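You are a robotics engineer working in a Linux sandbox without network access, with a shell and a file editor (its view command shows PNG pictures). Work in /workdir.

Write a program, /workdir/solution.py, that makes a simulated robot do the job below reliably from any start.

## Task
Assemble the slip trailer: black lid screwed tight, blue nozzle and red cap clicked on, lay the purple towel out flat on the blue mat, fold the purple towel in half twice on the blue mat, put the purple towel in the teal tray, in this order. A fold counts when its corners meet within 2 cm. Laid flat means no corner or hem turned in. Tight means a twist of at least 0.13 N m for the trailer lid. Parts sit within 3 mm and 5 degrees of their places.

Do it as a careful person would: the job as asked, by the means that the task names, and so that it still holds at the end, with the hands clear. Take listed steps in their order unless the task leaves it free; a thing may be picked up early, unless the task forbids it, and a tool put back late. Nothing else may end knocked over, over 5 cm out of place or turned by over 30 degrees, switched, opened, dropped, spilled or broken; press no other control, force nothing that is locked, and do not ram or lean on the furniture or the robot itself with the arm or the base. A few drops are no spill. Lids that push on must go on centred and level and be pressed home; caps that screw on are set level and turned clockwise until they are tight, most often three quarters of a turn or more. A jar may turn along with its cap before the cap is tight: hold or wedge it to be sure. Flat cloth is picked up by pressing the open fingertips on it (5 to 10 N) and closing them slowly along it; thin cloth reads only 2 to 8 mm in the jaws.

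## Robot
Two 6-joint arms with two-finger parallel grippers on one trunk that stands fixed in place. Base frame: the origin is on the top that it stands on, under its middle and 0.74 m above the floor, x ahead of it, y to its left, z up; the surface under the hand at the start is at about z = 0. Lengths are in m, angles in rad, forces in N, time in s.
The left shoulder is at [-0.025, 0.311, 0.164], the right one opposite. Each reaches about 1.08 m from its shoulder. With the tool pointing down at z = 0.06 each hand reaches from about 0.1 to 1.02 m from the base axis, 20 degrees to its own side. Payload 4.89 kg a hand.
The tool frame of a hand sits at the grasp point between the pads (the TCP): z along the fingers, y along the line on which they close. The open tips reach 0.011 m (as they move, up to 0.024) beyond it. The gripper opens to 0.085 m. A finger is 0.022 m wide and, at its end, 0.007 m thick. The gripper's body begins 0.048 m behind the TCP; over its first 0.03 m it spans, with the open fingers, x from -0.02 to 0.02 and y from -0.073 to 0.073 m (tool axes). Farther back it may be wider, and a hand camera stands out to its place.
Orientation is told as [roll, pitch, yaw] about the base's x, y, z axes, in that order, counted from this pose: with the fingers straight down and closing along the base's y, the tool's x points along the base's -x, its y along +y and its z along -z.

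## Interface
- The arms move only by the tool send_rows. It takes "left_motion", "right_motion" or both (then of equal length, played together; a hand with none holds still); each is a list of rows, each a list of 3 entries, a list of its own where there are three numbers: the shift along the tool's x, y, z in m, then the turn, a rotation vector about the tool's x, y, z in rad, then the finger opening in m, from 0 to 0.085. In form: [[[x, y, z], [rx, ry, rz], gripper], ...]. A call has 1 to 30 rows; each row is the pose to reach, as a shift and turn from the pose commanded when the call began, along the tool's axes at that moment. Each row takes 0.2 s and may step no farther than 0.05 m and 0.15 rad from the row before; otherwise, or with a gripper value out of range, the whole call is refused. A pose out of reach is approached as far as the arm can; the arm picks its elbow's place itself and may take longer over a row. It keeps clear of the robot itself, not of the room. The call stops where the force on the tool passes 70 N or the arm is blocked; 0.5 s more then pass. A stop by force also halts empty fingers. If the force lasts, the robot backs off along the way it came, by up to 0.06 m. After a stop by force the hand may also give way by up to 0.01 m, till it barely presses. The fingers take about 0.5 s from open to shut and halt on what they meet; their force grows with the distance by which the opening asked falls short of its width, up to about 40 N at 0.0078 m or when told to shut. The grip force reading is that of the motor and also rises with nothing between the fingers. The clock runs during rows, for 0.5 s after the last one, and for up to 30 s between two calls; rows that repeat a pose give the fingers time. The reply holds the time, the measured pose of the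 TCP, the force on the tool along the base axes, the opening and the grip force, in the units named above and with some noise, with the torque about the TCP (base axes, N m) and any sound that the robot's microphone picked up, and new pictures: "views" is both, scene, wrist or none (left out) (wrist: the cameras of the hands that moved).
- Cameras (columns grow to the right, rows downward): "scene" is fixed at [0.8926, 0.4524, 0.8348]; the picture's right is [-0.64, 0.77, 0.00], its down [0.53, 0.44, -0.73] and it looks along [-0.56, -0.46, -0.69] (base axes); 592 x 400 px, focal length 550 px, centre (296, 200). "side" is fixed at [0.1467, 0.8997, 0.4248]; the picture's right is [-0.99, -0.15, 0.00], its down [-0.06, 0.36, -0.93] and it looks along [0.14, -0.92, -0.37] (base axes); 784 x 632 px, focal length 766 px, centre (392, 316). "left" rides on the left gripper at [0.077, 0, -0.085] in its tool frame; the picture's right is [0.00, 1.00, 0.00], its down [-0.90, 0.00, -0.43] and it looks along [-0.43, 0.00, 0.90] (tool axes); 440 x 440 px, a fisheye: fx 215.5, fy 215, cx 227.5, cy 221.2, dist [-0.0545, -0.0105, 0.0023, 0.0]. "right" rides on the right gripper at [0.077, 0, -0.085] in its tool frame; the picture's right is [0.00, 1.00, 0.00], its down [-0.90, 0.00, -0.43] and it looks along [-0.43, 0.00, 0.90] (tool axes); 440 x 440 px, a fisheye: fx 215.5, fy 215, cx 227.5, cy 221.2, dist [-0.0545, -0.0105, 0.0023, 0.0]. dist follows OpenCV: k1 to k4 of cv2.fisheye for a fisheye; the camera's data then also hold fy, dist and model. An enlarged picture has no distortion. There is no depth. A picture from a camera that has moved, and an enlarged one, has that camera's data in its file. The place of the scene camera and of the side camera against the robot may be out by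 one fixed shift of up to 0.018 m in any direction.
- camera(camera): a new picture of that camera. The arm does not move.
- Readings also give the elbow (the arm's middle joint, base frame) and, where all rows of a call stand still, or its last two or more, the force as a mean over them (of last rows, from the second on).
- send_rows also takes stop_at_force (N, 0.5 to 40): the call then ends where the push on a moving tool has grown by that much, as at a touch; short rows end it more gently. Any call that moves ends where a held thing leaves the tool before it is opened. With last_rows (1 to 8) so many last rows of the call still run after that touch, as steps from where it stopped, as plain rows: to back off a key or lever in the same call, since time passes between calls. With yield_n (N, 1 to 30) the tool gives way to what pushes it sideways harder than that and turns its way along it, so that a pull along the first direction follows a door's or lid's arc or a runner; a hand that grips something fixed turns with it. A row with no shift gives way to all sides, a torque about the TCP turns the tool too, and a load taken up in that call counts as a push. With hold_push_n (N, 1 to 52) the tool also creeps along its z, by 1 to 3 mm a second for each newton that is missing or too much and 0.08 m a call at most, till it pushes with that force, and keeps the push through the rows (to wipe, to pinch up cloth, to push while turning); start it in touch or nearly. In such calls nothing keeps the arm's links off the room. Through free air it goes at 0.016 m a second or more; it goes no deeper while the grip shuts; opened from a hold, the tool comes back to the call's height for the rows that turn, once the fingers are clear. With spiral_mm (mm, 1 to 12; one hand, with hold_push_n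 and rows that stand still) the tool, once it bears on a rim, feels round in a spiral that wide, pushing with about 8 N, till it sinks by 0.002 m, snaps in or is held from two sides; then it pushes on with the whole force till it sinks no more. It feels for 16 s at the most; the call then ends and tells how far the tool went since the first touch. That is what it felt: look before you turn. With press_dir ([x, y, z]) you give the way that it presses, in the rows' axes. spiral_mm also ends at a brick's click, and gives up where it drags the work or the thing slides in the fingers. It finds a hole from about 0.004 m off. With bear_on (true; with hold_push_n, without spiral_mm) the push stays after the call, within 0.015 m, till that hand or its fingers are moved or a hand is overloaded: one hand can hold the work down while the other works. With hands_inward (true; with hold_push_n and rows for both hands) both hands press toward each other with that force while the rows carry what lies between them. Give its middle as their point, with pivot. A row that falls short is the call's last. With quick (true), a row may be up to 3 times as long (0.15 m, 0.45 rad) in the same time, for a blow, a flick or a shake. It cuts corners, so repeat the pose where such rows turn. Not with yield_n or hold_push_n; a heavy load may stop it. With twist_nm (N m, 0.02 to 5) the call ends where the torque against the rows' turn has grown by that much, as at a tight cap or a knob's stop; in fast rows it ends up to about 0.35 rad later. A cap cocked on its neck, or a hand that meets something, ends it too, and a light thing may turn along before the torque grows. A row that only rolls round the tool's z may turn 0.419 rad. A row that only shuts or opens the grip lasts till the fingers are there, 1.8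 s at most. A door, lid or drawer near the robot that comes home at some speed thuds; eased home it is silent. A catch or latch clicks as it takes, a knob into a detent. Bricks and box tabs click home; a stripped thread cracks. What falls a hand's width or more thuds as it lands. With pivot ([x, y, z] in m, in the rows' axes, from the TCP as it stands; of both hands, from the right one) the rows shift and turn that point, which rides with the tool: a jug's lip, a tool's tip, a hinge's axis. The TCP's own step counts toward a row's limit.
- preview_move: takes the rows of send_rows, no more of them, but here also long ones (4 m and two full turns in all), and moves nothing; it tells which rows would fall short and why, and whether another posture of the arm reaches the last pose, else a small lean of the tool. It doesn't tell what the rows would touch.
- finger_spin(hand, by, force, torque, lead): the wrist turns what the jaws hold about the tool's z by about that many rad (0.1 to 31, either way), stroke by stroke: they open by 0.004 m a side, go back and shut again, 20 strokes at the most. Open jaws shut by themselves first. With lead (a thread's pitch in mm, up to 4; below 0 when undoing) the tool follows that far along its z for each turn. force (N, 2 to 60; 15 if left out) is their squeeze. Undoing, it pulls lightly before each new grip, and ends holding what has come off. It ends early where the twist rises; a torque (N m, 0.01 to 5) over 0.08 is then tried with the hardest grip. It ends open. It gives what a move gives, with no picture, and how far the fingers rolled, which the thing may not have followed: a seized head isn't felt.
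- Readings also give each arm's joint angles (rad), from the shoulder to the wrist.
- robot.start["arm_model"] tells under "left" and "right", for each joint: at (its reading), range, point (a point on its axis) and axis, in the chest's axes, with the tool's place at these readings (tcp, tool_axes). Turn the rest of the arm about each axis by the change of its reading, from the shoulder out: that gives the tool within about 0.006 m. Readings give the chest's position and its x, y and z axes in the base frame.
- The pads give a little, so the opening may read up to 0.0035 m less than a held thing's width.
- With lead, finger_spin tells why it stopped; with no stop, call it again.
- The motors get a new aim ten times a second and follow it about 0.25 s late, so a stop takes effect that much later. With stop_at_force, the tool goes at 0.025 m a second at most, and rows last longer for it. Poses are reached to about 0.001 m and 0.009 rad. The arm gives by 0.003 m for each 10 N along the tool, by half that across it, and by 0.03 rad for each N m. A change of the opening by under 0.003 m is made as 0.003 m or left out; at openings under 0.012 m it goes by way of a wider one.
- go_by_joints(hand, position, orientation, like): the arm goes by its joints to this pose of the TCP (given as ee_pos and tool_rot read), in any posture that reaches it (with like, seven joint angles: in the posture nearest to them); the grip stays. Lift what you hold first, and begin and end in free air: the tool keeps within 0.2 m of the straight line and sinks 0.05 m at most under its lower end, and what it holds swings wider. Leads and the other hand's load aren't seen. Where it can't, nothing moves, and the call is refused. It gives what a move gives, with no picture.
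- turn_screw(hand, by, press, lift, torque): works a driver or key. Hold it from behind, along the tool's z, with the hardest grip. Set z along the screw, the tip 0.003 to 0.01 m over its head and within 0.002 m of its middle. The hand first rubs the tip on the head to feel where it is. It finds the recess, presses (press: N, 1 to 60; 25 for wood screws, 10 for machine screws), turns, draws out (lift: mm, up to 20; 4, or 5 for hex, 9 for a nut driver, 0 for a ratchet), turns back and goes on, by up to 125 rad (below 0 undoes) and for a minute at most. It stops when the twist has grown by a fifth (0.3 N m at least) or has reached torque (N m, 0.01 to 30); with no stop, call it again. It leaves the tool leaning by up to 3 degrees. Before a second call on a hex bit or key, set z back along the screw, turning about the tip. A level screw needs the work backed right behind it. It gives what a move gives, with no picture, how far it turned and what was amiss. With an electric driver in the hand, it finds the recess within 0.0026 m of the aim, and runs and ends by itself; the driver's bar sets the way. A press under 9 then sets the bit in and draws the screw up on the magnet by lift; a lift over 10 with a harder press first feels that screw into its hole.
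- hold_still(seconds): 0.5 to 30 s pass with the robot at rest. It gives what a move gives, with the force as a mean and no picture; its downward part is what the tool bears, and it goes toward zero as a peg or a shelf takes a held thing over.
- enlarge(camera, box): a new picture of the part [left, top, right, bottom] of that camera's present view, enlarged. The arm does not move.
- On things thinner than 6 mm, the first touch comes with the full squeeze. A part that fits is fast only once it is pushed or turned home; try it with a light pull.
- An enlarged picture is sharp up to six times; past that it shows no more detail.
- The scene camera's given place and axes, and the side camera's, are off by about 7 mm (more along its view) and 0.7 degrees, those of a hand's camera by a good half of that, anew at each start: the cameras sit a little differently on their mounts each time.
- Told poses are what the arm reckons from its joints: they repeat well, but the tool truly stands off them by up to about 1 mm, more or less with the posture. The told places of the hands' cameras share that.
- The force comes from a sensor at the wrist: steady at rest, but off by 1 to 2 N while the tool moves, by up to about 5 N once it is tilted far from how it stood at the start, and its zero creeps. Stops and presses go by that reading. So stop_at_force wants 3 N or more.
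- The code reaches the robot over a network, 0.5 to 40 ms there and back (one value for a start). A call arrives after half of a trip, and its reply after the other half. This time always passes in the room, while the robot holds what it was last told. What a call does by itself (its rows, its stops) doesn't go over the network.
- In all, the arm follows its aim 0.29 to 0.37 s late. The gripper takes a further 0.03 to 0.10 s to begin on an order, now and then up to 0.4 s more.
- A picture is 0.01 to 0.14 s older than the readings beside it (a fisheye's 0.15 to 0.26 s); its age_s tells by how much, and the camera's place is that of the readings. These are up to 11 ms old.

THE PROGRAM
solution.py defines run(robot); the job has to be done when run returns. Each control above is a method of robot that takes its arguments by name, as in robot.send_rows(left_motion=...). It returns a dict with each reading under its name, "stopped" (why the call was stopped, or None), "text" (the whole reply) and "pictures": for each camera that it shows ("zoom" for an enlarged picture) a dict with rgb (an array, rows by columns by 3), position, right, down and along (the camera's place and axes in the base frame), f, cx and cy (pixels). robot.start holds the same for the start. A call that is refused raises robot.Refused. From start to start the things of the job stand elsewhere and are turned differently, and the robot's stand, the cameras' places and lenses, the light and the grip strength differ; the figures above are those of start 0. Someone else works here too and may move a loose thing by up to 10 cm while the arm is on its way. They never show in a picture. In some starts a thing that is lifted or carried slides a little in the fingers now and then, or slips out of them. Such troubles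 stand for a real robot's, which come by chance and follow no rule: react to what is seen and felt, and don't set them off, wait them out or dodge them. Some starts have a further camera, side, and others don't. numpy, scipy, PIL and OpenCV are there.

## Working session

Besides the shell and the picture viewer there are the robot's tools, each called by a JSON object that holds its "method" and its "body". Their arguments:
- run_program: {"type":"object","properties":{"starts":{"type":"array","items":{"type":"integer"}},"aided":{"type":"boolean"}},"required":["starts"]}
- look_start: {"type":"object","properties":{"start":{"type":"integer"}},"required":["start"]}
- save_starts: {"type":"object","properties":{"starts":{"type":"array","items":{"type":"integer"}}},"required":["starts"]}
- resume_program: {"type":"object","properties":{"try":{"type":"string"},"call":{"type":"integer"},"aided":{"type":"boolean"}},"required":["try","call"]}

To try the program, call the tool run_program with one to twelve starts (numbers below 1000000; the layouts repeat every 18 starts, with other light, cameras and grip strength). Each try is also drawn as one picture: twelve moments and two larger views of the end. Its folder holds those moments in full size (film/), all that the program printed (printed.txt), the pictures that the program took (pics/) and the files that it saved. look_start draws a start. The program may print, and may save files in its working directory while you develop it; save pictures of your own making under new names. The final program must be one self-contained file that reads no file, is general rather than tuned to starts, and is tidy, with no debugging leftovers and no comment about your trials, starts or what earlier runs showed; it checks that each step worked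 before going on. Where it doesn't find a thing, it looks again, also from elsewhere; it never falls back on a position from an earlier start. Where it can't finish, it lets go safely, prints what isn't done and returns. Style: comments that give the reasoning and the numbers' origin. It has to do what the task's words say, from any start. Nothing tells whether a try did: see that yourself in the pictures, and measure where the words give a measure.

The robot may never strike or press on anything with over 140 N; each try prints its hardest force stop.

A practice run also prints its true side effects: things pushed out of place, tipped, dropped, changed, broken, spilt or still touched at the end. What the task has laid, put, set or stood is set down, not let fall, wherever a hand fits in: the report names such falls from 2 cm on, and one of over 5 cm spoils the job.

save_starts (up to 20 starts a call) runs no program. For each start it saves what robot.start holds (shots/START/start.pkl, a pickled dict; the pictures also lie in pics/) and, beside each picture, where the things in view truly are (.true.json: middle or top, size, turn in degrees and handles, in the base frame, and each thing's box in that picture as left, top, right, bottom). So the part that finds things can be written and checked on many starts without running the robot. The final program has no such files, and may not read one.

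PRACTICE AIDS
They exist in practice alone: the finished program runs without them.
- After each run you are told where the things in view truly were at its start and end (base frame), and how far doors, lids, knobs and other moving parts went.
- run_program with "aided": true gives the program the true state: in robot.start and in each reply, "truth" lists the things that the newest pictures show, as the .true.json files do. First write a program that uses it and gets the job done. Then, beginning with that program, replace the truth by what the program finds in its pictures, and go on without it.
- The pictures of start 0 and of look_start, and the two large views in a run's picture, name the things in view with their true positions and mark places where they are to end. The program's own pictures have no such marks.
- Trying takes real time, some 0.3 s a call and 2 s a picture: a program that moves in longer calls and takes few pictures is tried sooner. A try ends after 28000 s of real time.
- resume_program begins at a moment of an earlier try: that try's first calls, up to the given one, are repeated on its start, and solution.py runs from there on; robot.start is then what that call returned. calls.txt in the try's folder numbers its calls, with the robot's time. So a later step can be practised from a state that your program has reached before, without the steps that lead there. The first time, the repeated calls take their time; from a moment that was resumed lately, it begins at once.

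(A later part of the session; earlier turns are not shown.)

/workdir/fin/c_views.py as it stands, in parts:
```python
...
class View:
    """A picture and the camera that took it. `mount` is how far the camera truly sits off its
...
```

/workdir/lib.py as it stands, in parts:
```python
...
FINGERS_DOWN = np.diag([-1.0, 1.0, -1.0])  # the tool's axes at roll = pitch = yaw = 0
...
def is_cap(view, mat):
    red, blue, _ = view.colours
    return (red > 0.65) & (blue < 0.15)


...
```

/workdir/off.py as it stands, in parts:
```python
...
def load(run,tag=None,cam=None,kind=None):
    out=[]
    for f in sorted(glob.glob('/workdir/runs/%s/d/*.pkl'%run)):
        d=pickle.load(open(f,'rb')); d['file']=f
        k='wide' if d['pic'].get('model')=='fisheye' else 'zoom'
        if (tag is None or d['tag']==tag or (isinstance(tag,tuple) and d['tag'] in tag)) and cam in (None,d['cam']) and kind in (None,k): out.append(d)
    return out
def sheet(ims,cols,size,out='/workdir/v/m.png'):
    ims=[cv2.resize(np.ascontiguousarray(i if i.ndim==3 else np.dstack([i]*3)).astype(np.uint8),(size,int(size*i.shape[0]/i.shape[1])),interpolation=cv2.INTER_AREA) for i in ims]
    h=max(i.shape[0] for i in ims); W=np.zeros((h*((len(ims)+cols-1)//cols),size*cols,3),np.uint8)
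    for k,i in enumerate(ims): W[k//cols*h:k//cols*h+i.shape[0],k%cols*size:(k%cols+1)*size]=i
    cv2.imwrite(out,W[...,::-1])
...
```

```bash
cd /workdir && cat off.py; cat runs/041_start2/printed.txt | head -30; ls runs/041_start2
```

```text
# offline helpers
import sys,glob,pickle
sys.path.insert(0,'/workdir')
from lib import *
def load(run,tag=None,cam=None,kind=None):
    out=[]
    for f in sorted(glob.glob('/workdir/runs/%s/d/*.pkl'%run)):
        d=pickle.load(open(f,'rb')); d['file']=f
        k='wide' if d['pic'].get('model')=='fisheye' else 'zoom'
        if (tag is None or d['tag']==tag or (isinstance(tag,tuple) and d['tag'] in tag)) and cam in (None,d['cam']) and kind in (None,k): out.append(d)
    return out
def sheet(ims,cols,size,out='/workdir/v/m.png'):
    ims=[cv2.resize(np.ascontiguousarray(i if i.ndim==3 else np.dstack([i]*3)).astype(np.uint8),(size,int(size*i.shape[0]/i.shape[1])),interpolation=cv2.INTER_AREA) for i in ims]
    h=max(i.shape[0] for i in ims); W=np.zeros((h*((len(ims)+cols-1)//cols),size*cols,3),np.uint8)
    for k,i in enumerate(ims): W[k//cols*h:k//cols*h+i.shape[0],k%cols*size:(k%cols+1)*size]=i
    cv2.imwrite(out,W[...,::-1])
RUNS=['040_start%d'%s for s in (0,4,6,15,19,21,29,32)]
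lid t 120.5 touch 84.4 q 0.9->2.7 z 84.1 T 0.05 False q -2.7->2.6 z 3.8 T 0.01 False q -2.7->-2.0 z -3.0 T -0.01 True T 0.21 [('er lid', [0.657, -0.118, 0.013], 176.0, 0), ('bottle', [0.499, -0.195, 0.042], -78.0, 0)]
Traceback (most recent call last):
  File "solution.py", line 1148, in run
    B=A.find_bottle(shape is not LID); R=a.pose(h).R; say('BOTTLE',B,tr(r,NAME[BOTTLE]))
  File "solution.py", line 932, in find_bottle
    raise Trouble("the bottle is nowhere to be seen")
<run_path>.Trouble: the bottle is nowhere to be seen

calls.txt
d
film
film.png
log.txt
pics
printed.txt
solution.py
```

View /workdir/runs/041_start2/film.png

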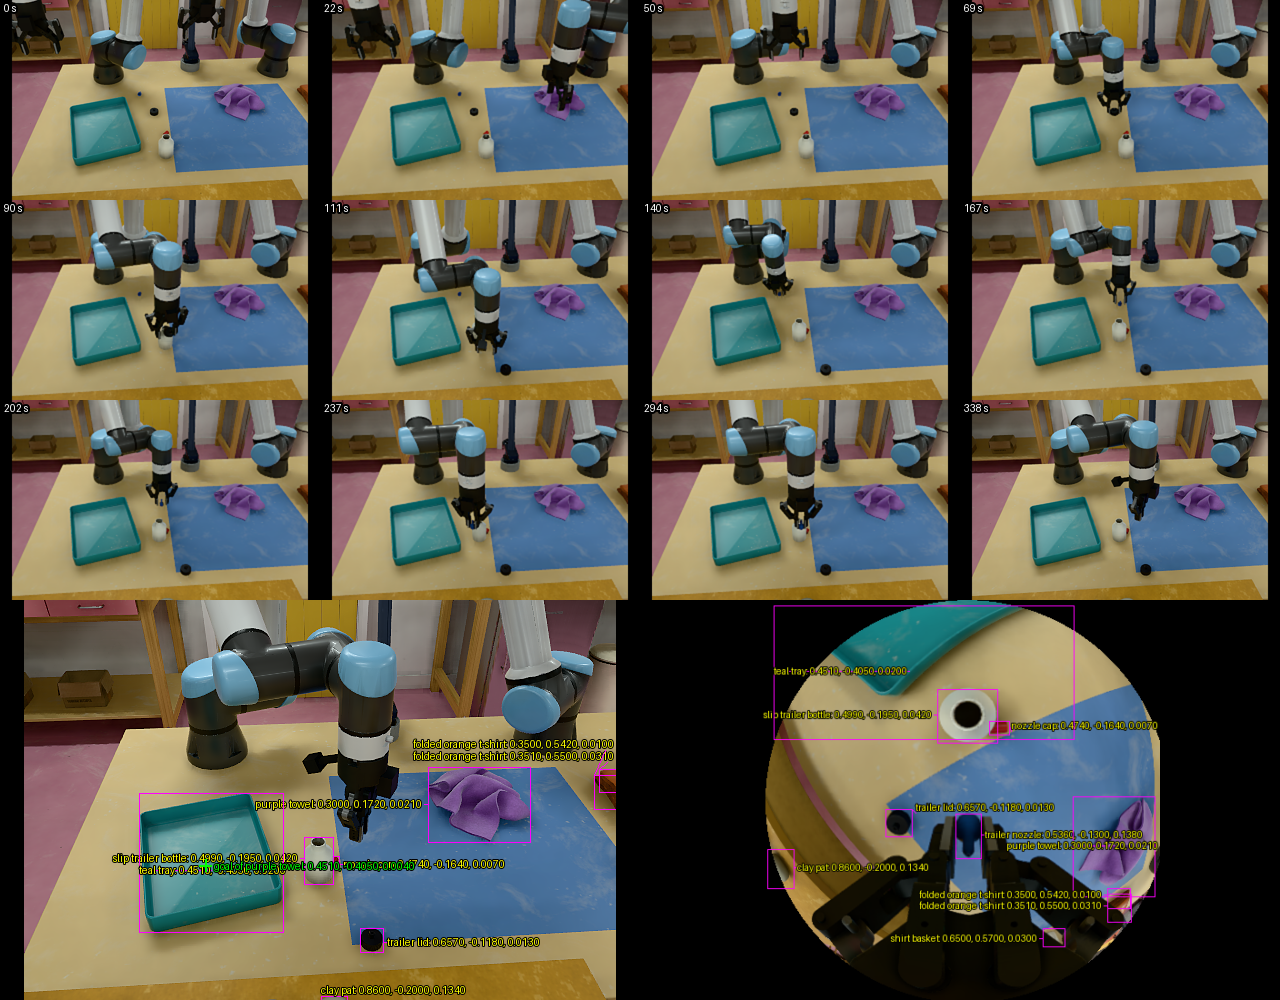

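```bash
cd /workdir && ls runs/041_start2/film runs/041_start2/d; sed -n 68,82p runs/041_start2/calls.txt | cut -c1-300; python3 - <<E
from off import *
D=load('041_start2')
for d in D: print(d['file'][-7:],d['tag'],d['truth'].get('slip trailer bottle',{}).get('centre'),d['truth'].get('trailer lid',{}).get('centre'))
sheet([d['pic']['rgb'] for d in D if d['file'][-7:-4] in('061','066','070','090')],2,500)
E
```

```text
runs/041_start2/d:
004.pkl
007.pkl
010.pkl
014.pkl
019.pkl
020.pkl
023.pkl
024.pkl
027.pkl
028.pkl
032.pkl
036.pkl
037.pkl
061.pkl
066.pkl
070.pkl
090.pkl
096.pkl
097.pkl
123.pkl
124.pkl
151.pkl
152.pkl
176.pkl
181.pkl
183.pkl
187.pkl
189.pkl
193.pkl
195.pkl
199.pkl
201.pkl
205.pkl
209.pkl
211.pkl
215.pkl
217.pkl
221.pkl
223.pkl
227.pkl
229.pkl
233.pkl
237.pkl
239.pkl
243.pkl
245.pkl
249.pkl
251.pkl
255.pkl
257.pkl
261.pkl
265.pkl
267.pkl
271.pkl
273.pkl
277.pkl
279.pkl
283.pkl
285.pkl
289.pkl
293.pkl
295.pkl
299.pkl
301.pkl
305.pkl
307.pkl
311.pkl
313.pkl
317.pkl
321.pkl
323.pkl
327.pkl
329.pkl
333.pkl
335.pkl
339.pkl
341.pkl
345.pkl
349.pkl
351.pkl
355.pkl
357.pkl
361.pkl
363.pkl
367.pkl
369.pkl

runs/041_start2/film:
00_0s.png
01_22s.png
02_50s.png
03_69s.png
04_90s.png
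05_111s.png
06_140s.png
07_167s.png
08_202s.png
09_237s.png
10_294s.png
11_338s.png
68 77.1 s send_rows
69 78.1 s hold_still
70 78.1 s enlarge
71 80.0 s send_rows
72 82.0 s send_rows
73 83.0 s send_rows
74 84.0 s send_rows
75 85.3 s send_rows
76 89.7 s send_rows
77 94.1 s send_rows
78 95.7 s send_rows
79 100.6 s send_rows
80 102.0 s send_rows
81 106.5 s send_rows
82 110.7 s send_rows
004.pkl  [0.579, -0.176, 0.042] [0.358, -0.207, 0.013]
007.pkl  [0.579, -0.176, 0.042] [0.358, -0.207, 0.013]
010.pkl  [0.579, -0.176, 0.042] [0.358, -0.207, 0.013]
014.pkl  [0.579, -0.176, 0.042] [0.358, -0.207, 0.013]
019.pkl  [0.579, -0.176, 0.042] [0.358, -0.207, 0.013]
020.pkl  [0.579, -0.176, 0.042] [0.358, -0.207, 0.013]
023.pkl  [0.579, -0.176, 0.042] [0.358, -0.207, 0.013]
024.pkl  [0.579, -0.176, 0.042] [0.358, -0.207, 0.013]
027.pkl  [0.579, -0.176, 0.042] [0.358, -0.207, 0.013]
028.pkl  [0.579, -0.176, 0.042] [0.358, -0.207, 0.013]
032.pkl  [0.579, -0.176, 0.042] [0.358, -0.207, 0.013]
036.pkl lid [0.579, -0.176, 0.042] [0.358, -0.207, 0.013]
037.pkl lid [0.579, -0.176, 0.042] [0.358, -0.207, 0.013]
061.pkl lid [0.579, -0.176, 0.042] [0.359, -0.206, 0.013]
066.pkl lid [0.579, -0.176, 0.042] [0.639, -0.223, 0.124]
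070.pkl lid [0.579, -0.176, 0.042] [0.578, -0.175, 0.104]
090.pkl lid [0.499, -0.195, 0.042] [0.657, -0.118, 0.013]
096.pkl nozzle [0.499, -0.195, 0.042] [0.657, -0.118, 0.013]
097.pkl nozzle [0.499, -0.195, 0.042] [0.657, -0.118, 0.013]
123.pkl nozzle [0.499, -0.195, 0.042] [0.657, -0.118, 0.013]
124.pkl nozzle [0.499, -0.195, 0.042] [0.657, -0.118, 0.013]
151.pkl nozzle [0.499, -0.195, 0.042] [0.657, -0.118, 0.013]
152.pkl nozzle [0.499, -0.195, 0.042] [0.657, -0.118, 0.013]
176.pkl nozzle [0.499, -0.195, 0.042] [0.657, -0.118, 0.013]
181.pkl nozzle [0.499, -0.195, 0.042] [0.657, -0.118, 0.013]
183.pkl nozzle [0.499, -0.195, 0.042] [0.657, -0.118, 0.013]
187.pkl nozzle [0.499, -0.195, 0.042] [0.657, -0.118, 0.013]
189.pkl nozzle [0.499, -0.195, 0.042] [0.657, -0.118, 0.013]
193.pkl nozzle [0.499, -0.195, 0.042] [0.657, -0.118, 0.013]
195.pkl nozzle [0.499, -0.195, 0.042] [0.657, -0.118, 0.013]
199.pkl nozzle [0.499, -0.195, 0.042] [0.657, -0.118, 0.013]
201.pkl nozzle [0.499, -0.195, 0.042] [0.657, -0.118, 0.013]
205.pkl nozzle [0.499, -0.195, 0.042] [0.657, -0.118, 0.013]
209.pkl nozzle [0.499, -0.195, 0.042] [0.657, -0.118, 0.013]
211.pkl nozzle [0.499, -0.195, 0.042] [0.657, -0.118, 0.013]
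215.pkl nozzle [0.499, -0.195, 0.042] [0.657, -0.118, 0.013]
217.pkl nozzle [0.499, -0.195, 0.042] [0.657, -0.118, 0.013]
221.pkl nozzle [0.499, -0.195, 0.042] [0.657, -0.118, 0.013]
223.pkl nozzle [0.499, -0.195, 0.042] [0.657, -0.118, 0.013]
227.pkl nozzle [0.499, -0.195, 0.042] [0.657, -0.118, 0.013]
229.pkl nozzle [0.499, -0.195, 0.042] [0.657, -0.118, 0.013]
233.pkl nozzle [0.499, -0.195, 0.042] [0.657, -0.118, 0.013]
237.pkl nozzle [0.499, -0.195, 0.042] [0.657, -0.118, 0.013]
239.pkl nozzle [0.499, -0.195, 0.042] [0.657, -0.118, 0.013]
243.pkl nozzle [0.499, -0.195, 0.042] [0.657, -0.118, 0.013]
245.pkl nozzle [0.499, -0.195, 0.042] [0.657, -0.118, 0.013]
249.pkl nozzle [0.499, -0.195, 0.042] [0.657, -0.118, 0.013]
251.pkl nozzle [0.499, -0.195, 0.042] [0.657, -0.118, 0.013]
255.pkl nozzle [0.499, -0.195, 0.042] [0.657, -0.118, 0.013]
257.pkl nozzle [0.499, -0.195, 0.042] [0.657, -0.118, 0.013]
261.pkl nozzle [0.499, -0.195, 0.042] [0.657, -0.118, 0.013]
265.pkl nozzle [0.499, -0.195, 0.042] [0.657, -0.118, 0.013]
267.pkl nozzle [0.499, -0.195, 0.042] [0.657, -0.118, 0.013]
271.pkl nozzle [0.499, -0.195, 0.042] [0.657, -0.118, 0.013]
273.pkl nozzle [0.499, -0.195, 0.042] [0.657, -0.118, 0.013]
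277.pkl nozzle [0.499, -0.195, 0.042] [0.657, -0.118, 0.013]
279.pkl nozzle [0.499, -0.195, 0.042] [0.657, -0.118, 0.013]
283.pkl nozzle [0.499, -0.195, 0.042] [0.657, -0.118, 0.013]
285.pkl nozzle [0.499, -0.195, 0.042] [0.657, -0.118, 0.013]
289.pkl nozzle [0.499, -0.195, 0.042] [0.657, -0.118, 0.013]
293.pkl nozzle [0.499, -0.195, 0.042] [0.657, -0.118, 0.013]
295.pkl nozzle [0.499, -0.195, 0.042] [0.657, -0.118, 0.013]
299.pkl nozzle [0.499, -0.195, 0.042] [0.657, -0.118, 0.013]
301.pkl nozzle [0.499, -0.195, 0.042] [0.657, -0.118, 0.013]
305.pkl nozzle [0.499, -0.195, 0.042] [0.657, -0.118, 0.013]
307.pkl nozzle [0.499, -0.195, 0.042] [0.657, -0.118, 0.013]
311.pkl nozzle [0.499, -0.195, 0.042] [0.657, -0.118, 0.013]
313.pkl nozzle [0.499, -0.195, 0.042] [0.657, -0.118, 0.013]
317.pkl nozzle [0.499, -0.195, 0.042] [0.657, -0.118, 0.013]
321.pkl nozzle [0.499, -0.195, 0.042] [0.657, -0.118, 0.013]
323.pkl nozzle [0.499, -0.195, 0.042] [0.657, -0.118, 0.013]
327.pkl nozzle [0.499, -0.195, 0.042] [0.657, -0.118, 0.013]
329.pkl nozzle [0.499, -0.195, 0.042] [0.657, -0.118, 0.013]
333.pkl nozzle [0.499, -0.195, 0.042] [0.657, -0.118, 0.013]
335.pkl nozzle [0.499, -0.195, 0.042] [0.657, -0.118, 0.013]
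339.pkl nozzle [0.499, -0.195, 0.042] [0.657, -0.118, 0.013]
341.pkl nozzle [0.499, -0.195, 0.042] [0.657, -0.118, 0.013]
345.pkl nozzle [0.499, -0.195, 0.042] [0.657, -0.118, 0.013]
349.pkl nozzle [0.499, -0.195, 0.042] [0.657, -0.118, 0.013]
351.pkl nozzle [0.499, -0.195, 0.042] [0.657, -0.118, 0.013]
355.pkl nozzle [0.499, -0.195, 0.042] [0.657, -0.118, 0.013]
357.pkl nozzle [0.499, -0.195, 0.042] [0.657, -0.118, 0.013]
361.pkl nozzle [0.499, -0.195, 0.042] [0.657, -0.118, 0.013]
363.pkl nozzle [0.499, -0.195, 0.042] [0.657, -0.118, 0.013]
367.pkl nozzle [0.499, -0.195, 0.042] [0.657, -0.118, 0.013]
369.pkl nozzle [0.499, -0.195, 0.042] [0.657, -0.118, 0.013]
```

View /workdir/v/m.png

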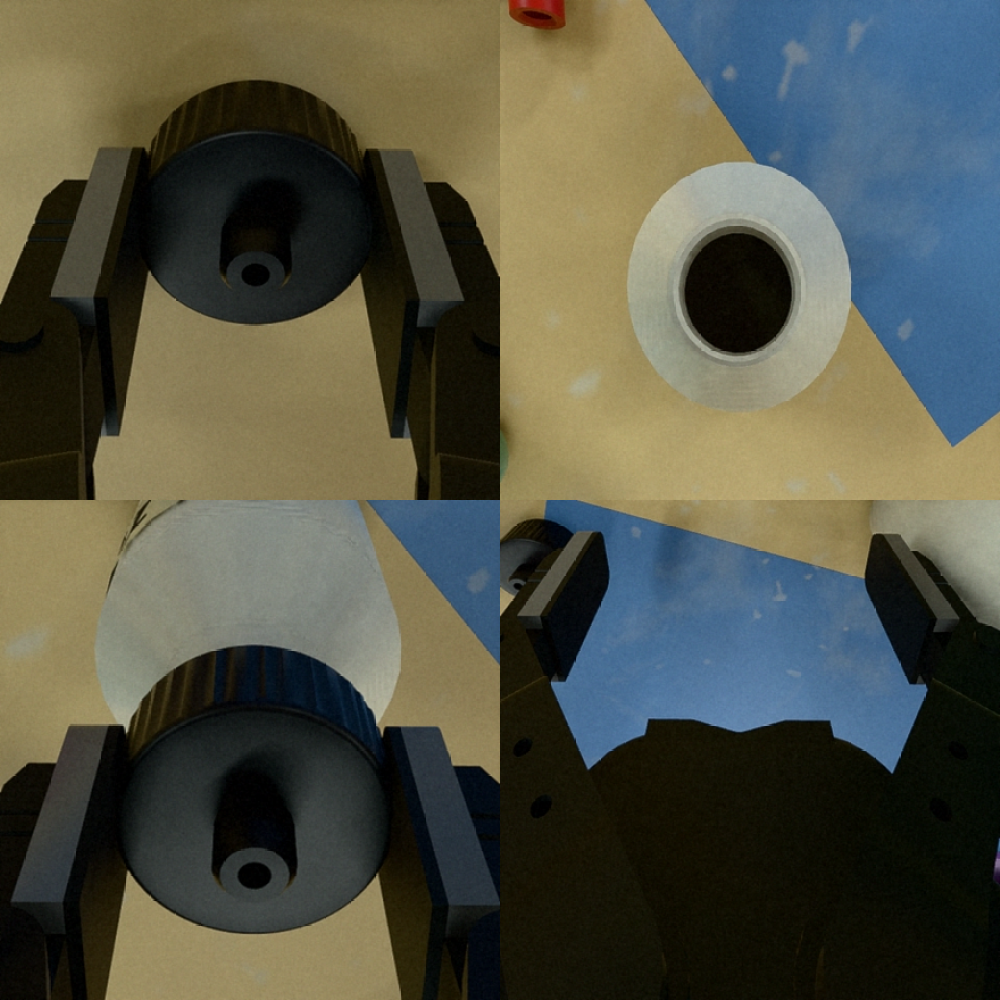

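```bash
cd /workdir && grep -n -E "^(fit|cap end|examine|bottle|BOTTLE|HELD|HOVER|SURVEY)" runs/041_start14/log.txt | cut -c1-420; grep -n -E "^(fit|cap end|examine|bottle|BOTTLE|HELD|HOVER|SURVEY)" runs/041_start0/log.txt | cut -c1-300; grep -h ">>" runs/041_start*/log.txt | sed 's/row [0-9]*/row N/' | sort | uniq -c
```

```text
25:SURVEY Rectangle(x=np.float64(0.36899850782765414), y=np.float64(0.07659305480151321), yaw=np.float64(0.00020500064081856626), length=np.float64(0.48071995889401814), width=np.float64(0.5533862674897736)) Rectangle(x=0.4074382185935974, y=-0.4496910572052002, yaw=-0.0632801696096994, length=0.2870005667209625, width=0.22822898626327515) {'bottle': array([ 0.3844, -0.2308,  0.042 ]), 'lid': array([ 0.2439, -0.2835,
30:fit lid (array([ 0.2449, -0.2828,  0.0125]), array([0., 0., 1.])) 0.00023265431171319608
56:fit lid (array([ 0.2999, -0.1403,  0.0125]), array([0., 0., 1.])) 0.00012233761962741107
80:HELD [ 0.2988 -0.1406  0.0267] [('er lid', [0.3, -0.141, 0.013], -71.0, 0)]
86:bottle [ 0.3839 -0.2311  0.    ] 0.0002378099325540174 nadir [ 0.3842 -0.2306  0.2235]
87:BOTTLE [ 0.3839 -0.2311  0.    ] [('bottle', [0.384, -0.231, 0.042], -91.0, 0)]
95:HOVER [ 0.3841 -0.2308  0.1188] [('er lid', [0.385, -0.231, 0.105], -81.0, 0)]
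121:fit nozzle (array([ 0.1814, -0.2124,  0.0067]), array([ 0.4211, -0.8654, -0.2715])) 0.00012817458165434356
147:fit nozzle (array([ 0.3012, -0.1426,  0.0067]), array([-0.0681, -0.96  , -0.2715])) 0.00010367533390742063
175:fit nozzle (array([ 0.3063, -0.1345,  0.017 ]), array([0., 0., 1.])) 0.00014015940067216623
199:HELD [ 0.3059 -0.1337  0.0294] [('nozzle', [0.307, -0.134, 0.017], 25.0, 0)]
204:bottle [ 0.3839 -0.2309  0.07  ] 0.0001487570984469172 nadir [ 0.3838 -0.2305  0.2339]
205:BOTTLE [ 0.3839 -0.2309  0.    ] [('bottle', [0.384, -0.231, 0.042], -110.0, 0)]
213:HOVER [ 0.3839 -0.2313  0.132 ] [('nozzle', [0.385, -0.231, 0.12], 25.0, 0)]
243:fit cap (array([ 0.1134, -0.2661,  0.0068]), array([-0.3288, -0.9444,  0.    ])) 0.0008084538260322316
251:fit cap (array([ 0.1133, -0.2658,  0.0068]), array([-0.3263, -0.9453,  0.    ])) 0.0008225583348405222
266:fit cap (array([ 0.1134, -0.266 ,  0.0068]), array([-0.3311, -0.9436,  0.    ])) 0.0007883067533574515
25:SURVEY Rectangle(x=np.float64(0.419634318194002), y=np.float64(0.12637076430060684), yaw=np.float64(0.0033660125105029076), length=np.float64(0.4780668063884477), width=np.float64(0.5501447161770602)) Rectangle(x=0.4873165488243103, y=-0.3766149878501892, yaw=0.09334224824489379, length=0.2837198
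30:fit lid (array([ 0.409 , -0.1965,  0.0125]), array([0., 0., 1.])) 0.00011558463048820709
52:HELD [ 0.4091 -0.196   0.0266] [('er lid', [0.409, -0.198, 0.013], -107.0, 0)]
57:bottle [ 0.542 -0.16   0.   ] 0.00012730359135949284 nadir [ 0.5367 -0.1621  0.2278]
61:bottle [ 0.5424 -0.16    0.    ] 0.00011471379052648096 nadir [ 0.5427 -0.1596  0.2274]
62:BOTTLE [ 0.5424 -0.16    0.    ] [('bottle', [0.543, -0.162, 0.042], 14.0, 0)]
70:HOVER [ 0.5423 -0.1597  0.1189] [('er lid', [0.542, -0.162, 0.108], -130.0, 1)]
96:fit nozzle (array([ 0.2332, -0.1335,  0.0067]), array([ 0.256 , -0.9278, -0.2715])) 0.00011724790391046079
125:fit nozzle (array([ 0.312 , -0.0917,  0.017 ]), array([0., 0., 1.])) 8.587320358777146e-05
149:HELD [ 0.3123 -0.0915  0.0292] [('nozzle', [0.313, -0.092, 0.017], 33.0, 0)]
154:bottle [ 0.5443 -0.158   0.07  ] 0.00013034807547519938 nadir [ 0.5231 -0.1567  0.239 ]
158:bottle [ 0.5445 -0.1582  0.07  ] 0.00012507778466151463 nadir [ 0.5439 -0.1574  0.2386]
159:BOTTLE [ 0.5445 -0.1582  0.    ] [('bottle', [0.545, -0.16, 0.042], -8.0, 0)]
167:HOVER [ 0.5444 -0.1581  0.1326] [('nozzle', [0.545, -0.159, 0.12], -12.0, 0)]
200:fit cap (array([ 0.2777, -0.2314,  0.0068]), array([0.5138, 0.8579, 0.    ])) 0.00015915435600373984
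204:cap end 70.64903 119.52225 0.47532737075510173
230:fit cap (array([ 0.3494, -0.0963,  0.0099]), array([0., 0., 1.])) 0.0001926928956835176
232:cap end 180.5596 179.36157 0.9990785375639714
253:HELD [ 0.3498 -0.0954  0.0321] [('le cap', [0.35, -0.097, 0.01], 16.0, 0)]
258:bottle [ 0.5439 -0.1572  0.07  ] 0.00010537406538435433 nadir [ 0.5442 -0.1572  0.2631]
259:BOTTLE [ 0.5439 -0.1572  0.    ] [('bottle', [0.544, -0.159, 0.042], -8.0, 0)]
267:HOVER [ 0.544  -0.1575  0.1602] [('le cap', [0.544, -0.159, 0.138], -23.0, 1)]
     13     >> ["stopped in row N (right hand): the force on the tool changed by as much as was asked; the commanded pose now lies on the row's line, as far along as the tool got"]
      3     >> ['heard: snap']
      3     >> ['stopped in row N (right hand): the torque grew by the amount asked; the commanded pose is now the measured one']
```

```bash
cd /workdir && python3 - <<E
from off import *
NAME={'lid':'trailer lid','nozzle':'trailer nozzle','cap':'nozzle cap'}
for run in ('041_start0','041_start2','041_start14'):
  for d in load(run):
    L=d['last']
    if d['tag'] in NAME and L['right_finger_force']>20 and L['right_finger_gap']>0.005 and NAME[d['tag']] in d['seen']:
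        t=d['truth'][NAME[d['tag']]]; R=Rotation.from_euler('xyz',L['right_tool_rot']).as_matrix()@FINGERS_DOWN
        if run!='041_start2' or int(d['file'][-7:-4])<220: print(run,d['file'][-7:-4],d['tag'],(R.T@(np.array(t['centre'])-L['right_ee_pos'])*1e3).round(1),t['tilt'],L['right_finger_gap'])
D=load('041_start14','cap')
print([d['file'][-7:-4] for d in D])
sheet([d['pic']['rgb'] for d in D[:2]]+[d['pic']['rgb'] for d in load('041_start0') if d['file'][-7:-4] in ('052','051','069','070','148','166','252','266')],4,380)
E
sed -n 36,95p runs/041_start0/log.txt | cut -c1-200
```

```text
041_start0 059 lid [-1.8 -1.1 13.6] 0 0.0343
041_start0 064 lid [-2.6 -0.5 13.5] 1 0.0343
041_start0 068 lid [-2.  -1.  13.8] 0 0.0343
041_start0 076 lid [-2.2 -0.6 10.9] 1 0.0343
041_start0 153 nozzle [-0.7 -0.5 12.2] 0 0.0181
041_start0 158 nozzle [-0.6 -1.6 12.5] 0 0.0181
041_start0 162 nozzle [-0.7 -1.7 12.2] 0 0.0181
041_start0 170 nozzle [-1.  -0.4 12.6] 0 0.0175
041_start0 254 cap [-0.3 -1.4 22.1] 0 0.0143
041_start0 259 cap [-1.  -0.8 22.1] 1 0.0143
041_start0 267 cap [-0.9 -1.3 22.2] 1 0.0143
041_start2 061 lid [ 1.  -0.2 14.2] 0 0.0347
041_start2 066 lid [ 1.   0.3 14.7] 0 0.0347
041_start2 070 lid [ 2.   0.1 15.1] 0 0.0347
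041_start2 176 nozzle [ 0.2  0.5 12. ] 0 0.017
041_start2 181 nozzle [ 0.5  1.  12.9] 0 0.017
041_start2 183 nozzle [ 0.5  1.  12.8] 0 0.017
041_start2 187 nozzle [ 0.3  0.3 12.7] 0 0.017
041_start2 189 nozzle [ 0.2  0.4 12.8] 0 0.017
041_start2 193 nozzle [ 0.2  0.4 12.7] 0 0.017
041_start2 195 nozzle [ 0.2  0.4 12.7] 0 0.017
041_start2 199 nozzle [ 0.3  0.4 12.8] 0 0.017
041_start2 201 nozzle [ 0.3  0.4 12.8] 0 0.017
041_start2 205 nozzle [-0.   0.2 12. ] 0 0.017
041_start2 209 nozzle [ 0.9  1.  12.4] 0 0.017
041_start2 211 nozzle [ 0.9  1.1 12.3] 0 0.017
041_start2 215 nozzle [ 0.7  0.5 12.3] 1 0.017
041_start2 217 nozzle [ 0.7  0.5 12.3] 1 0.017
041_start14 086 lid [-1.2  0.2 13.7] 0 0.0348
041_start14 092 lid [-0.6  0.2 14.7] 0 0.0348
041_start14 100 lid [-0.8  0.4 13.8] 0 0.0348
041_start14 201 nozzle [-1.1 -0.3 12.4] 0 0.0173
041_start14 206 nozzle [-0.6 -0.  12.2] 0 0.0173
041_start14 214 nozzle [-1.1  0.3 12. ] 0 0.0173
['242', '243', '247', '251', '252', '256', '260', '268', '269', '273', '277', '281']
43 preview every row is in reach
44 preview every row is in reach
45 preview every row is in reach
46 preview every row is in reach
47 preview every row is in reach
48 r t 59.5 [0.4087, -0.1961, 0.07] [0.0, -0.002, -1.049] F [-0.3, -0.1, 0.7] T [0.02, -0.05, 0.0] gap 0.0513 0.0 
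49 r t 60.4 [0.4088, -0.1962, 0.0567] [0.0, -0.002, -1.049] F [-0.5, 0.1, 0.7] T [-0.01, -0.07, 0.01] gap 0.0513 0.0 
50 r t 61.5 [0.4094, -0.197, 0.0555] [-0.002, 0.007, -1.047] F [0.6, 0.1, 0.7] T [-0.02, 0.08, 0.01] gap 0.0513 0.2 
51 r t 62.6 [0.409, -0.1962, 0.0564] [0.0, -0.002, -1.049] F [0.1, -0.5, 0.0] T [0.06, 0.01, 0.0] gap 0.0513 0.0 
52 r t 64.7 [0.4089, -0.1962, 0.0296] [0.0, -0.002, -1.049] F [-0.7, -0.3, 0.5] T [0.04, -0.09, 0.01] gap 0.0513 0.1 {'stop_at_force': 5}
53 r t 65.8 [0.4091, -0.196, 0.0266] [0.0, -0.002, -1.049] F [-0.5, 0.0, 0.7] T [-0.01, -0.07, 0.01] gap 0.0513 0.1 
54 r t 67.0 [0.4089, -0.1977, 0.0257] [0.0, -0.002, -1.039] F [0.1, 0.4, 0.4] T [-0.05, 0.01, 0.01] gap 0.0513 0.1 
55 r t 68.1 [0.409, -0.196, 0.0265] [0.0, -0.002, -1.049] F [0.1, -0.1, -0.3] T [0.01, 0.01, 0.0] gap 0.0513 0.1 
56 r t 69.2 [0.4091, -0.196, 0.0265] [-0.002, 0.007, -1.047] F [0.1, -0.3, 0.1] T [0.04, 0.01, 0.01] gap 0.0513 0.1 
57 r t 71.9 [0.4091, -0.196, 0.0266] [-0.002, 0.007, -1.047] F [-0.1, -0.4, 0.1] T [0.06, -0.02, 0.01] gap 0.0343 38.3 
59 enlarge {'camera': 'right', 'box': [170, 214, 281, 324]} lid
HELD [ 0.4091 -0.196   0.0266] [('er lid', [0.409, -0.198, 0.013], -107.0, 0)]
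60 preview every row is in reach
61 r t 74.0 [0.4081, -0.1967, 0.0692] [0.004, 0.007, -1.047] F [0.2, 0.4, -0.6] T [-0.05, 0.03, -0.01] gap 0.0343 38.2 
62 r t 76.0 [0.5512, -0.2455, 0.1395] [-0.002, -0.005, -1.395] F [0.1, -0.2, 0.2] T [0.01, 0.01, 0.0] gap 0.0343 38.2 
64 enlarge {'camera': 'right', 'box': [171, 68, 285, 181]} lid
bottle [ 0.542 -0.16   0.   ] 0.00012730359135949284 nadir [ 0.5367 -0.1621  0.2278]
65 preview every row is in reach
66 r t 78.1 [0.5566, -0.242, 0.1387] [-0.005, 0.002, -1.395] F [-0.5, 0.3, -0.2] T [-0.05, -0.08, 0.01] gap 0.0343 38.3 
68 enlarge {'camera': 'right', 'box': [171, 68, 284, 182]} lid
bottle [ 0.5424 -0.16    0.    ] 0.00011471379052648096 nadir [ 0.5427 -0.1596  0.2274]
BOTTLE [ 0.5424 -0.16    0.    ] [('bottle', [0.543, -0.162, 0.042], 14.0, 0)]
69 r t 80.3 [0.5424, -0.1598, 0.139] [-0.005, 0.002, -1.395] F [0.0, 0.2, 0.1] T [-0.01, -0.01, 0.0] gap 0.0343 37.6 
70 r t 81.2 [0.5423, -0.1599, 0.1191] [-0.005, 0.002, -1.395] F [0.5, -0.1, 0.3] T [0.02, 0.07, 0.01] gap 0.0343 37.7 
71 r t 82.3 [0.5431, -0.1605, 0.118] [-0.005, 0.002, -1.395] F [0.0, -0.3, 0.5] T [0.04, 0.0, 0.02] gap 0.0343 37.1 
72 r t 83.4 [0.5423, -0.1597, 0.1187] [-0.005, 0.002, -1.395] F [0.0, -0.1, 0.3] T [0.0, -0.01, 0.0] gap 0.0343 37.6 
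73 r t 84.5 [0.5417, -0.1606, 0.119] [-0.005, 0.002, -1.395] F [0.2, 0.2, 0.4] T [-0.03, 0.03, 0.01] gap 0.0343 37.5 
74 r t 85.7 [0.5423, -0.1597, 0.1189] [-0.005, 0.002, -1.395] F [-0.4, -0.1, 0.4] T [0.02, -0.06, 0.01] gap 0.0343 37.6 
76 enlarge {'camera': 'right', 'box': [177, 202, 276, 301]} lid
HOVER [ 0.5423 -0.1597  0.1189] [('er lid', [0.542, -0.162, 0.108], -130.0, 1)]
77 r t 89.7 [0.5428, -0.1598, 0.0985] [-0.005, 0.004, -1.395] F [-0.1, -0.1, 1.3] T [0.01, -0.03, 0.01] gap 0.0343 37.9 {'stop_at_force': 4}
    >> ["stopped in row 12 (right hand): the force on the tool changed by as much as was asked; the commanded pose now lies on the row's line, as far along as the tool got"]
78 r t 91.2 [0.5437, -0.16, 0.0976] [-0.002, 0.005, -2.396] F [-1.6, -0.1, 14.0] T [0.13, -0.09, 0.03] gap 0.0343 37.6 {'hold_push_n': 15, 'twist_nm': 0.18}
79 r t 92.4 [0.5426, -0.1601, 0.0979] [-0.002, 0.002, -2.4] F [0.0, -0.2, 1.1] T [0.01, 0.0, 0.0] gap 0.0343 37.6 
80 r t 93.7 [0.5426, -0.1601, 0.0979] [-0.002, 0.002, -2.4] F [-0.2, 0.0, 0.1] T [0.01, -0.03, 0.0] gap 0.0475 0.0 
81 r t 98.2 [0.5425, -0.1601, 0.0981] [-0.002, 0.0, 0.269] F [-0.6, 0.0, 0.6] T [-0.01, -0.08, 0.0] gap 0.0475 0.1 
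82 r t 102.7 [0.5426, -0.1601, 0.0977] [0.001, -0.004, 2.942] F [0.2, 0.1, 0.0] T [-0.02, 0.03, 0.0] gap 0.0475 0.1 
83 r t 104.4 [0.5426, -0.1601, 0.0978] [0.001, -0.004, 2.942] F [0.4, 0.4, 0.5] T [-0.04, 0.04, 0.0] gap 0.0348 39.6 
84 r t 109.4 [0.545, -0.1586, 0.0947] [0.006, 0.005, -2.304] F [-1.9, 1.1, 39.2] T [-0.06, 0.17, 0.04] gap 0.0343 40.0 {'hold_push_n': 40, 'twist_nm': 0.18}
85 r t 110.5 [0.5426, -0.1598, 0.0957] [0.0, -0.003, -2.305] F [0.2, 0.0, 0.1] T [0.0, 0.02, 0.01] gap 0.0343 39.8 
86 r t 111.9 [0.5429, -0.16, 0.0968] [0.0, -0.003, -2.305] F [0.0, -0.4, 0.1] T [0.05, 0.0, -0.01] gap 0.0475 0.1 
87 r t 116.4 [0.5426, -0.1599, 0.0954] [0.0, -0.004, 0.391] F [0.2, 0.0, -0.1] T [-0.01, 0.02, 0.0] gap 0.0475 0.1 
88 r t 120.7 [0.5423, -0.1594, 0.095] [0.0, -0.002, 2.95] F [0.0, 0.1, 0.2] T [-0.03, -0.01, 0.01] gap 0.0475 0.2 
89 r t 122.4 [0.5423, -0.1594, 0.0952] [0.0, -0.002, 2.951] F [0.2, 0.1, 0.2] T [-0.02, 0.02, 0.01] gap 0.0348 39.5 
90 r t 125.9 [0.5449, -0.1586, 0.0935] [0.004, -0.005, -0.33] F [-1.2, -0.4, 2.5] T [-0.12, -0.19, 0.01] gap 0.0348 39.8 {'hold_push_n': 40, 'twist_nm': 0.18}
    >> ['stopped in row 15 (right hand): the torque grew by the amount asked; the commanded pose is now the measured one']
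91 r t 127.2 [0.5478, -0.1578, 0.093] [0.007, -0.005, -0.588] F [-0.3, -0.2, 35.8] T [-0.17, 0.04, 0.2] gap 0.0348 39.7 {'hold_push_n': 40, 'twist_nm': 0.4}
92 r t 128.3 [0.5448, -0.1585, 0.0936] [0.004, 0.002, -0.601] F [0.7, 0.3, 1.3] T [-0.02, -0.01, 0.02] gap 0.0348 39.8 
93 r t 130.5 [0.5446, -0.1587, 0.0934] [0.004, 0.002, -0.601] F [0.0, 0.2, 0.0] T [-0.03, 0.01, -0.01] gap 0.0516 0.0 
94 r t 131.4 [0.5444, -0.1588, 0.1237] [0.004, 0.0, -0.601] F [-0.3, -0.3, -0.4] T [0.05, -0.03, -0.01] gap 0.0853 0.0 
96 enlarge {'camera': 'right', 'box': [167, 191, 278, 301]} lid
97 preview every row is in reach
98 r t 134.9 [0.3173, -0.1338, 0.1399] [-0.005, 0.0, -0.004] F [0.4, 0.0, 0.0] T [0.0, 0.06, 0.0] gap 0.0853 0.0 
100 camera {'camera': 'right'} nozzle
101 enlarge {'camera': 'right', 'box': [185, 82, 272, 169]} nozzle
```

View /workdir/v/m.png

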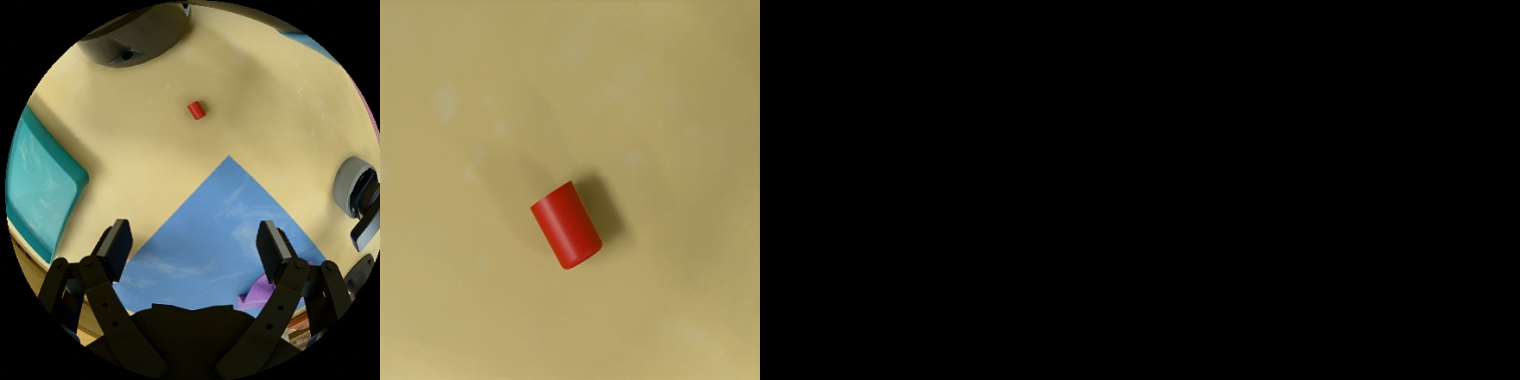

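```bash
cd /workdir
python3 - <<E
from off import *
ims=[d['pic']['rgb'] for r,ns in (('041_start0',('059','076','153','170','254','267')),('041_start14',('100','214'))) for d in load(r) if d['file'][-7:-4] in ns]
d=[d for d in load('041_start14','cap') if d['file'][-7:-4]=='243'][0]
v=View(d['pic']); print(v.rgb.shape); ims.append((is_cap(v,None)*255)[280:600,200:520] if v.rgb.shape[0]>600 else is_cap(v,None)*255)
sheet(ims,5,300)
E
```

```text
(440, 440, 3)
```

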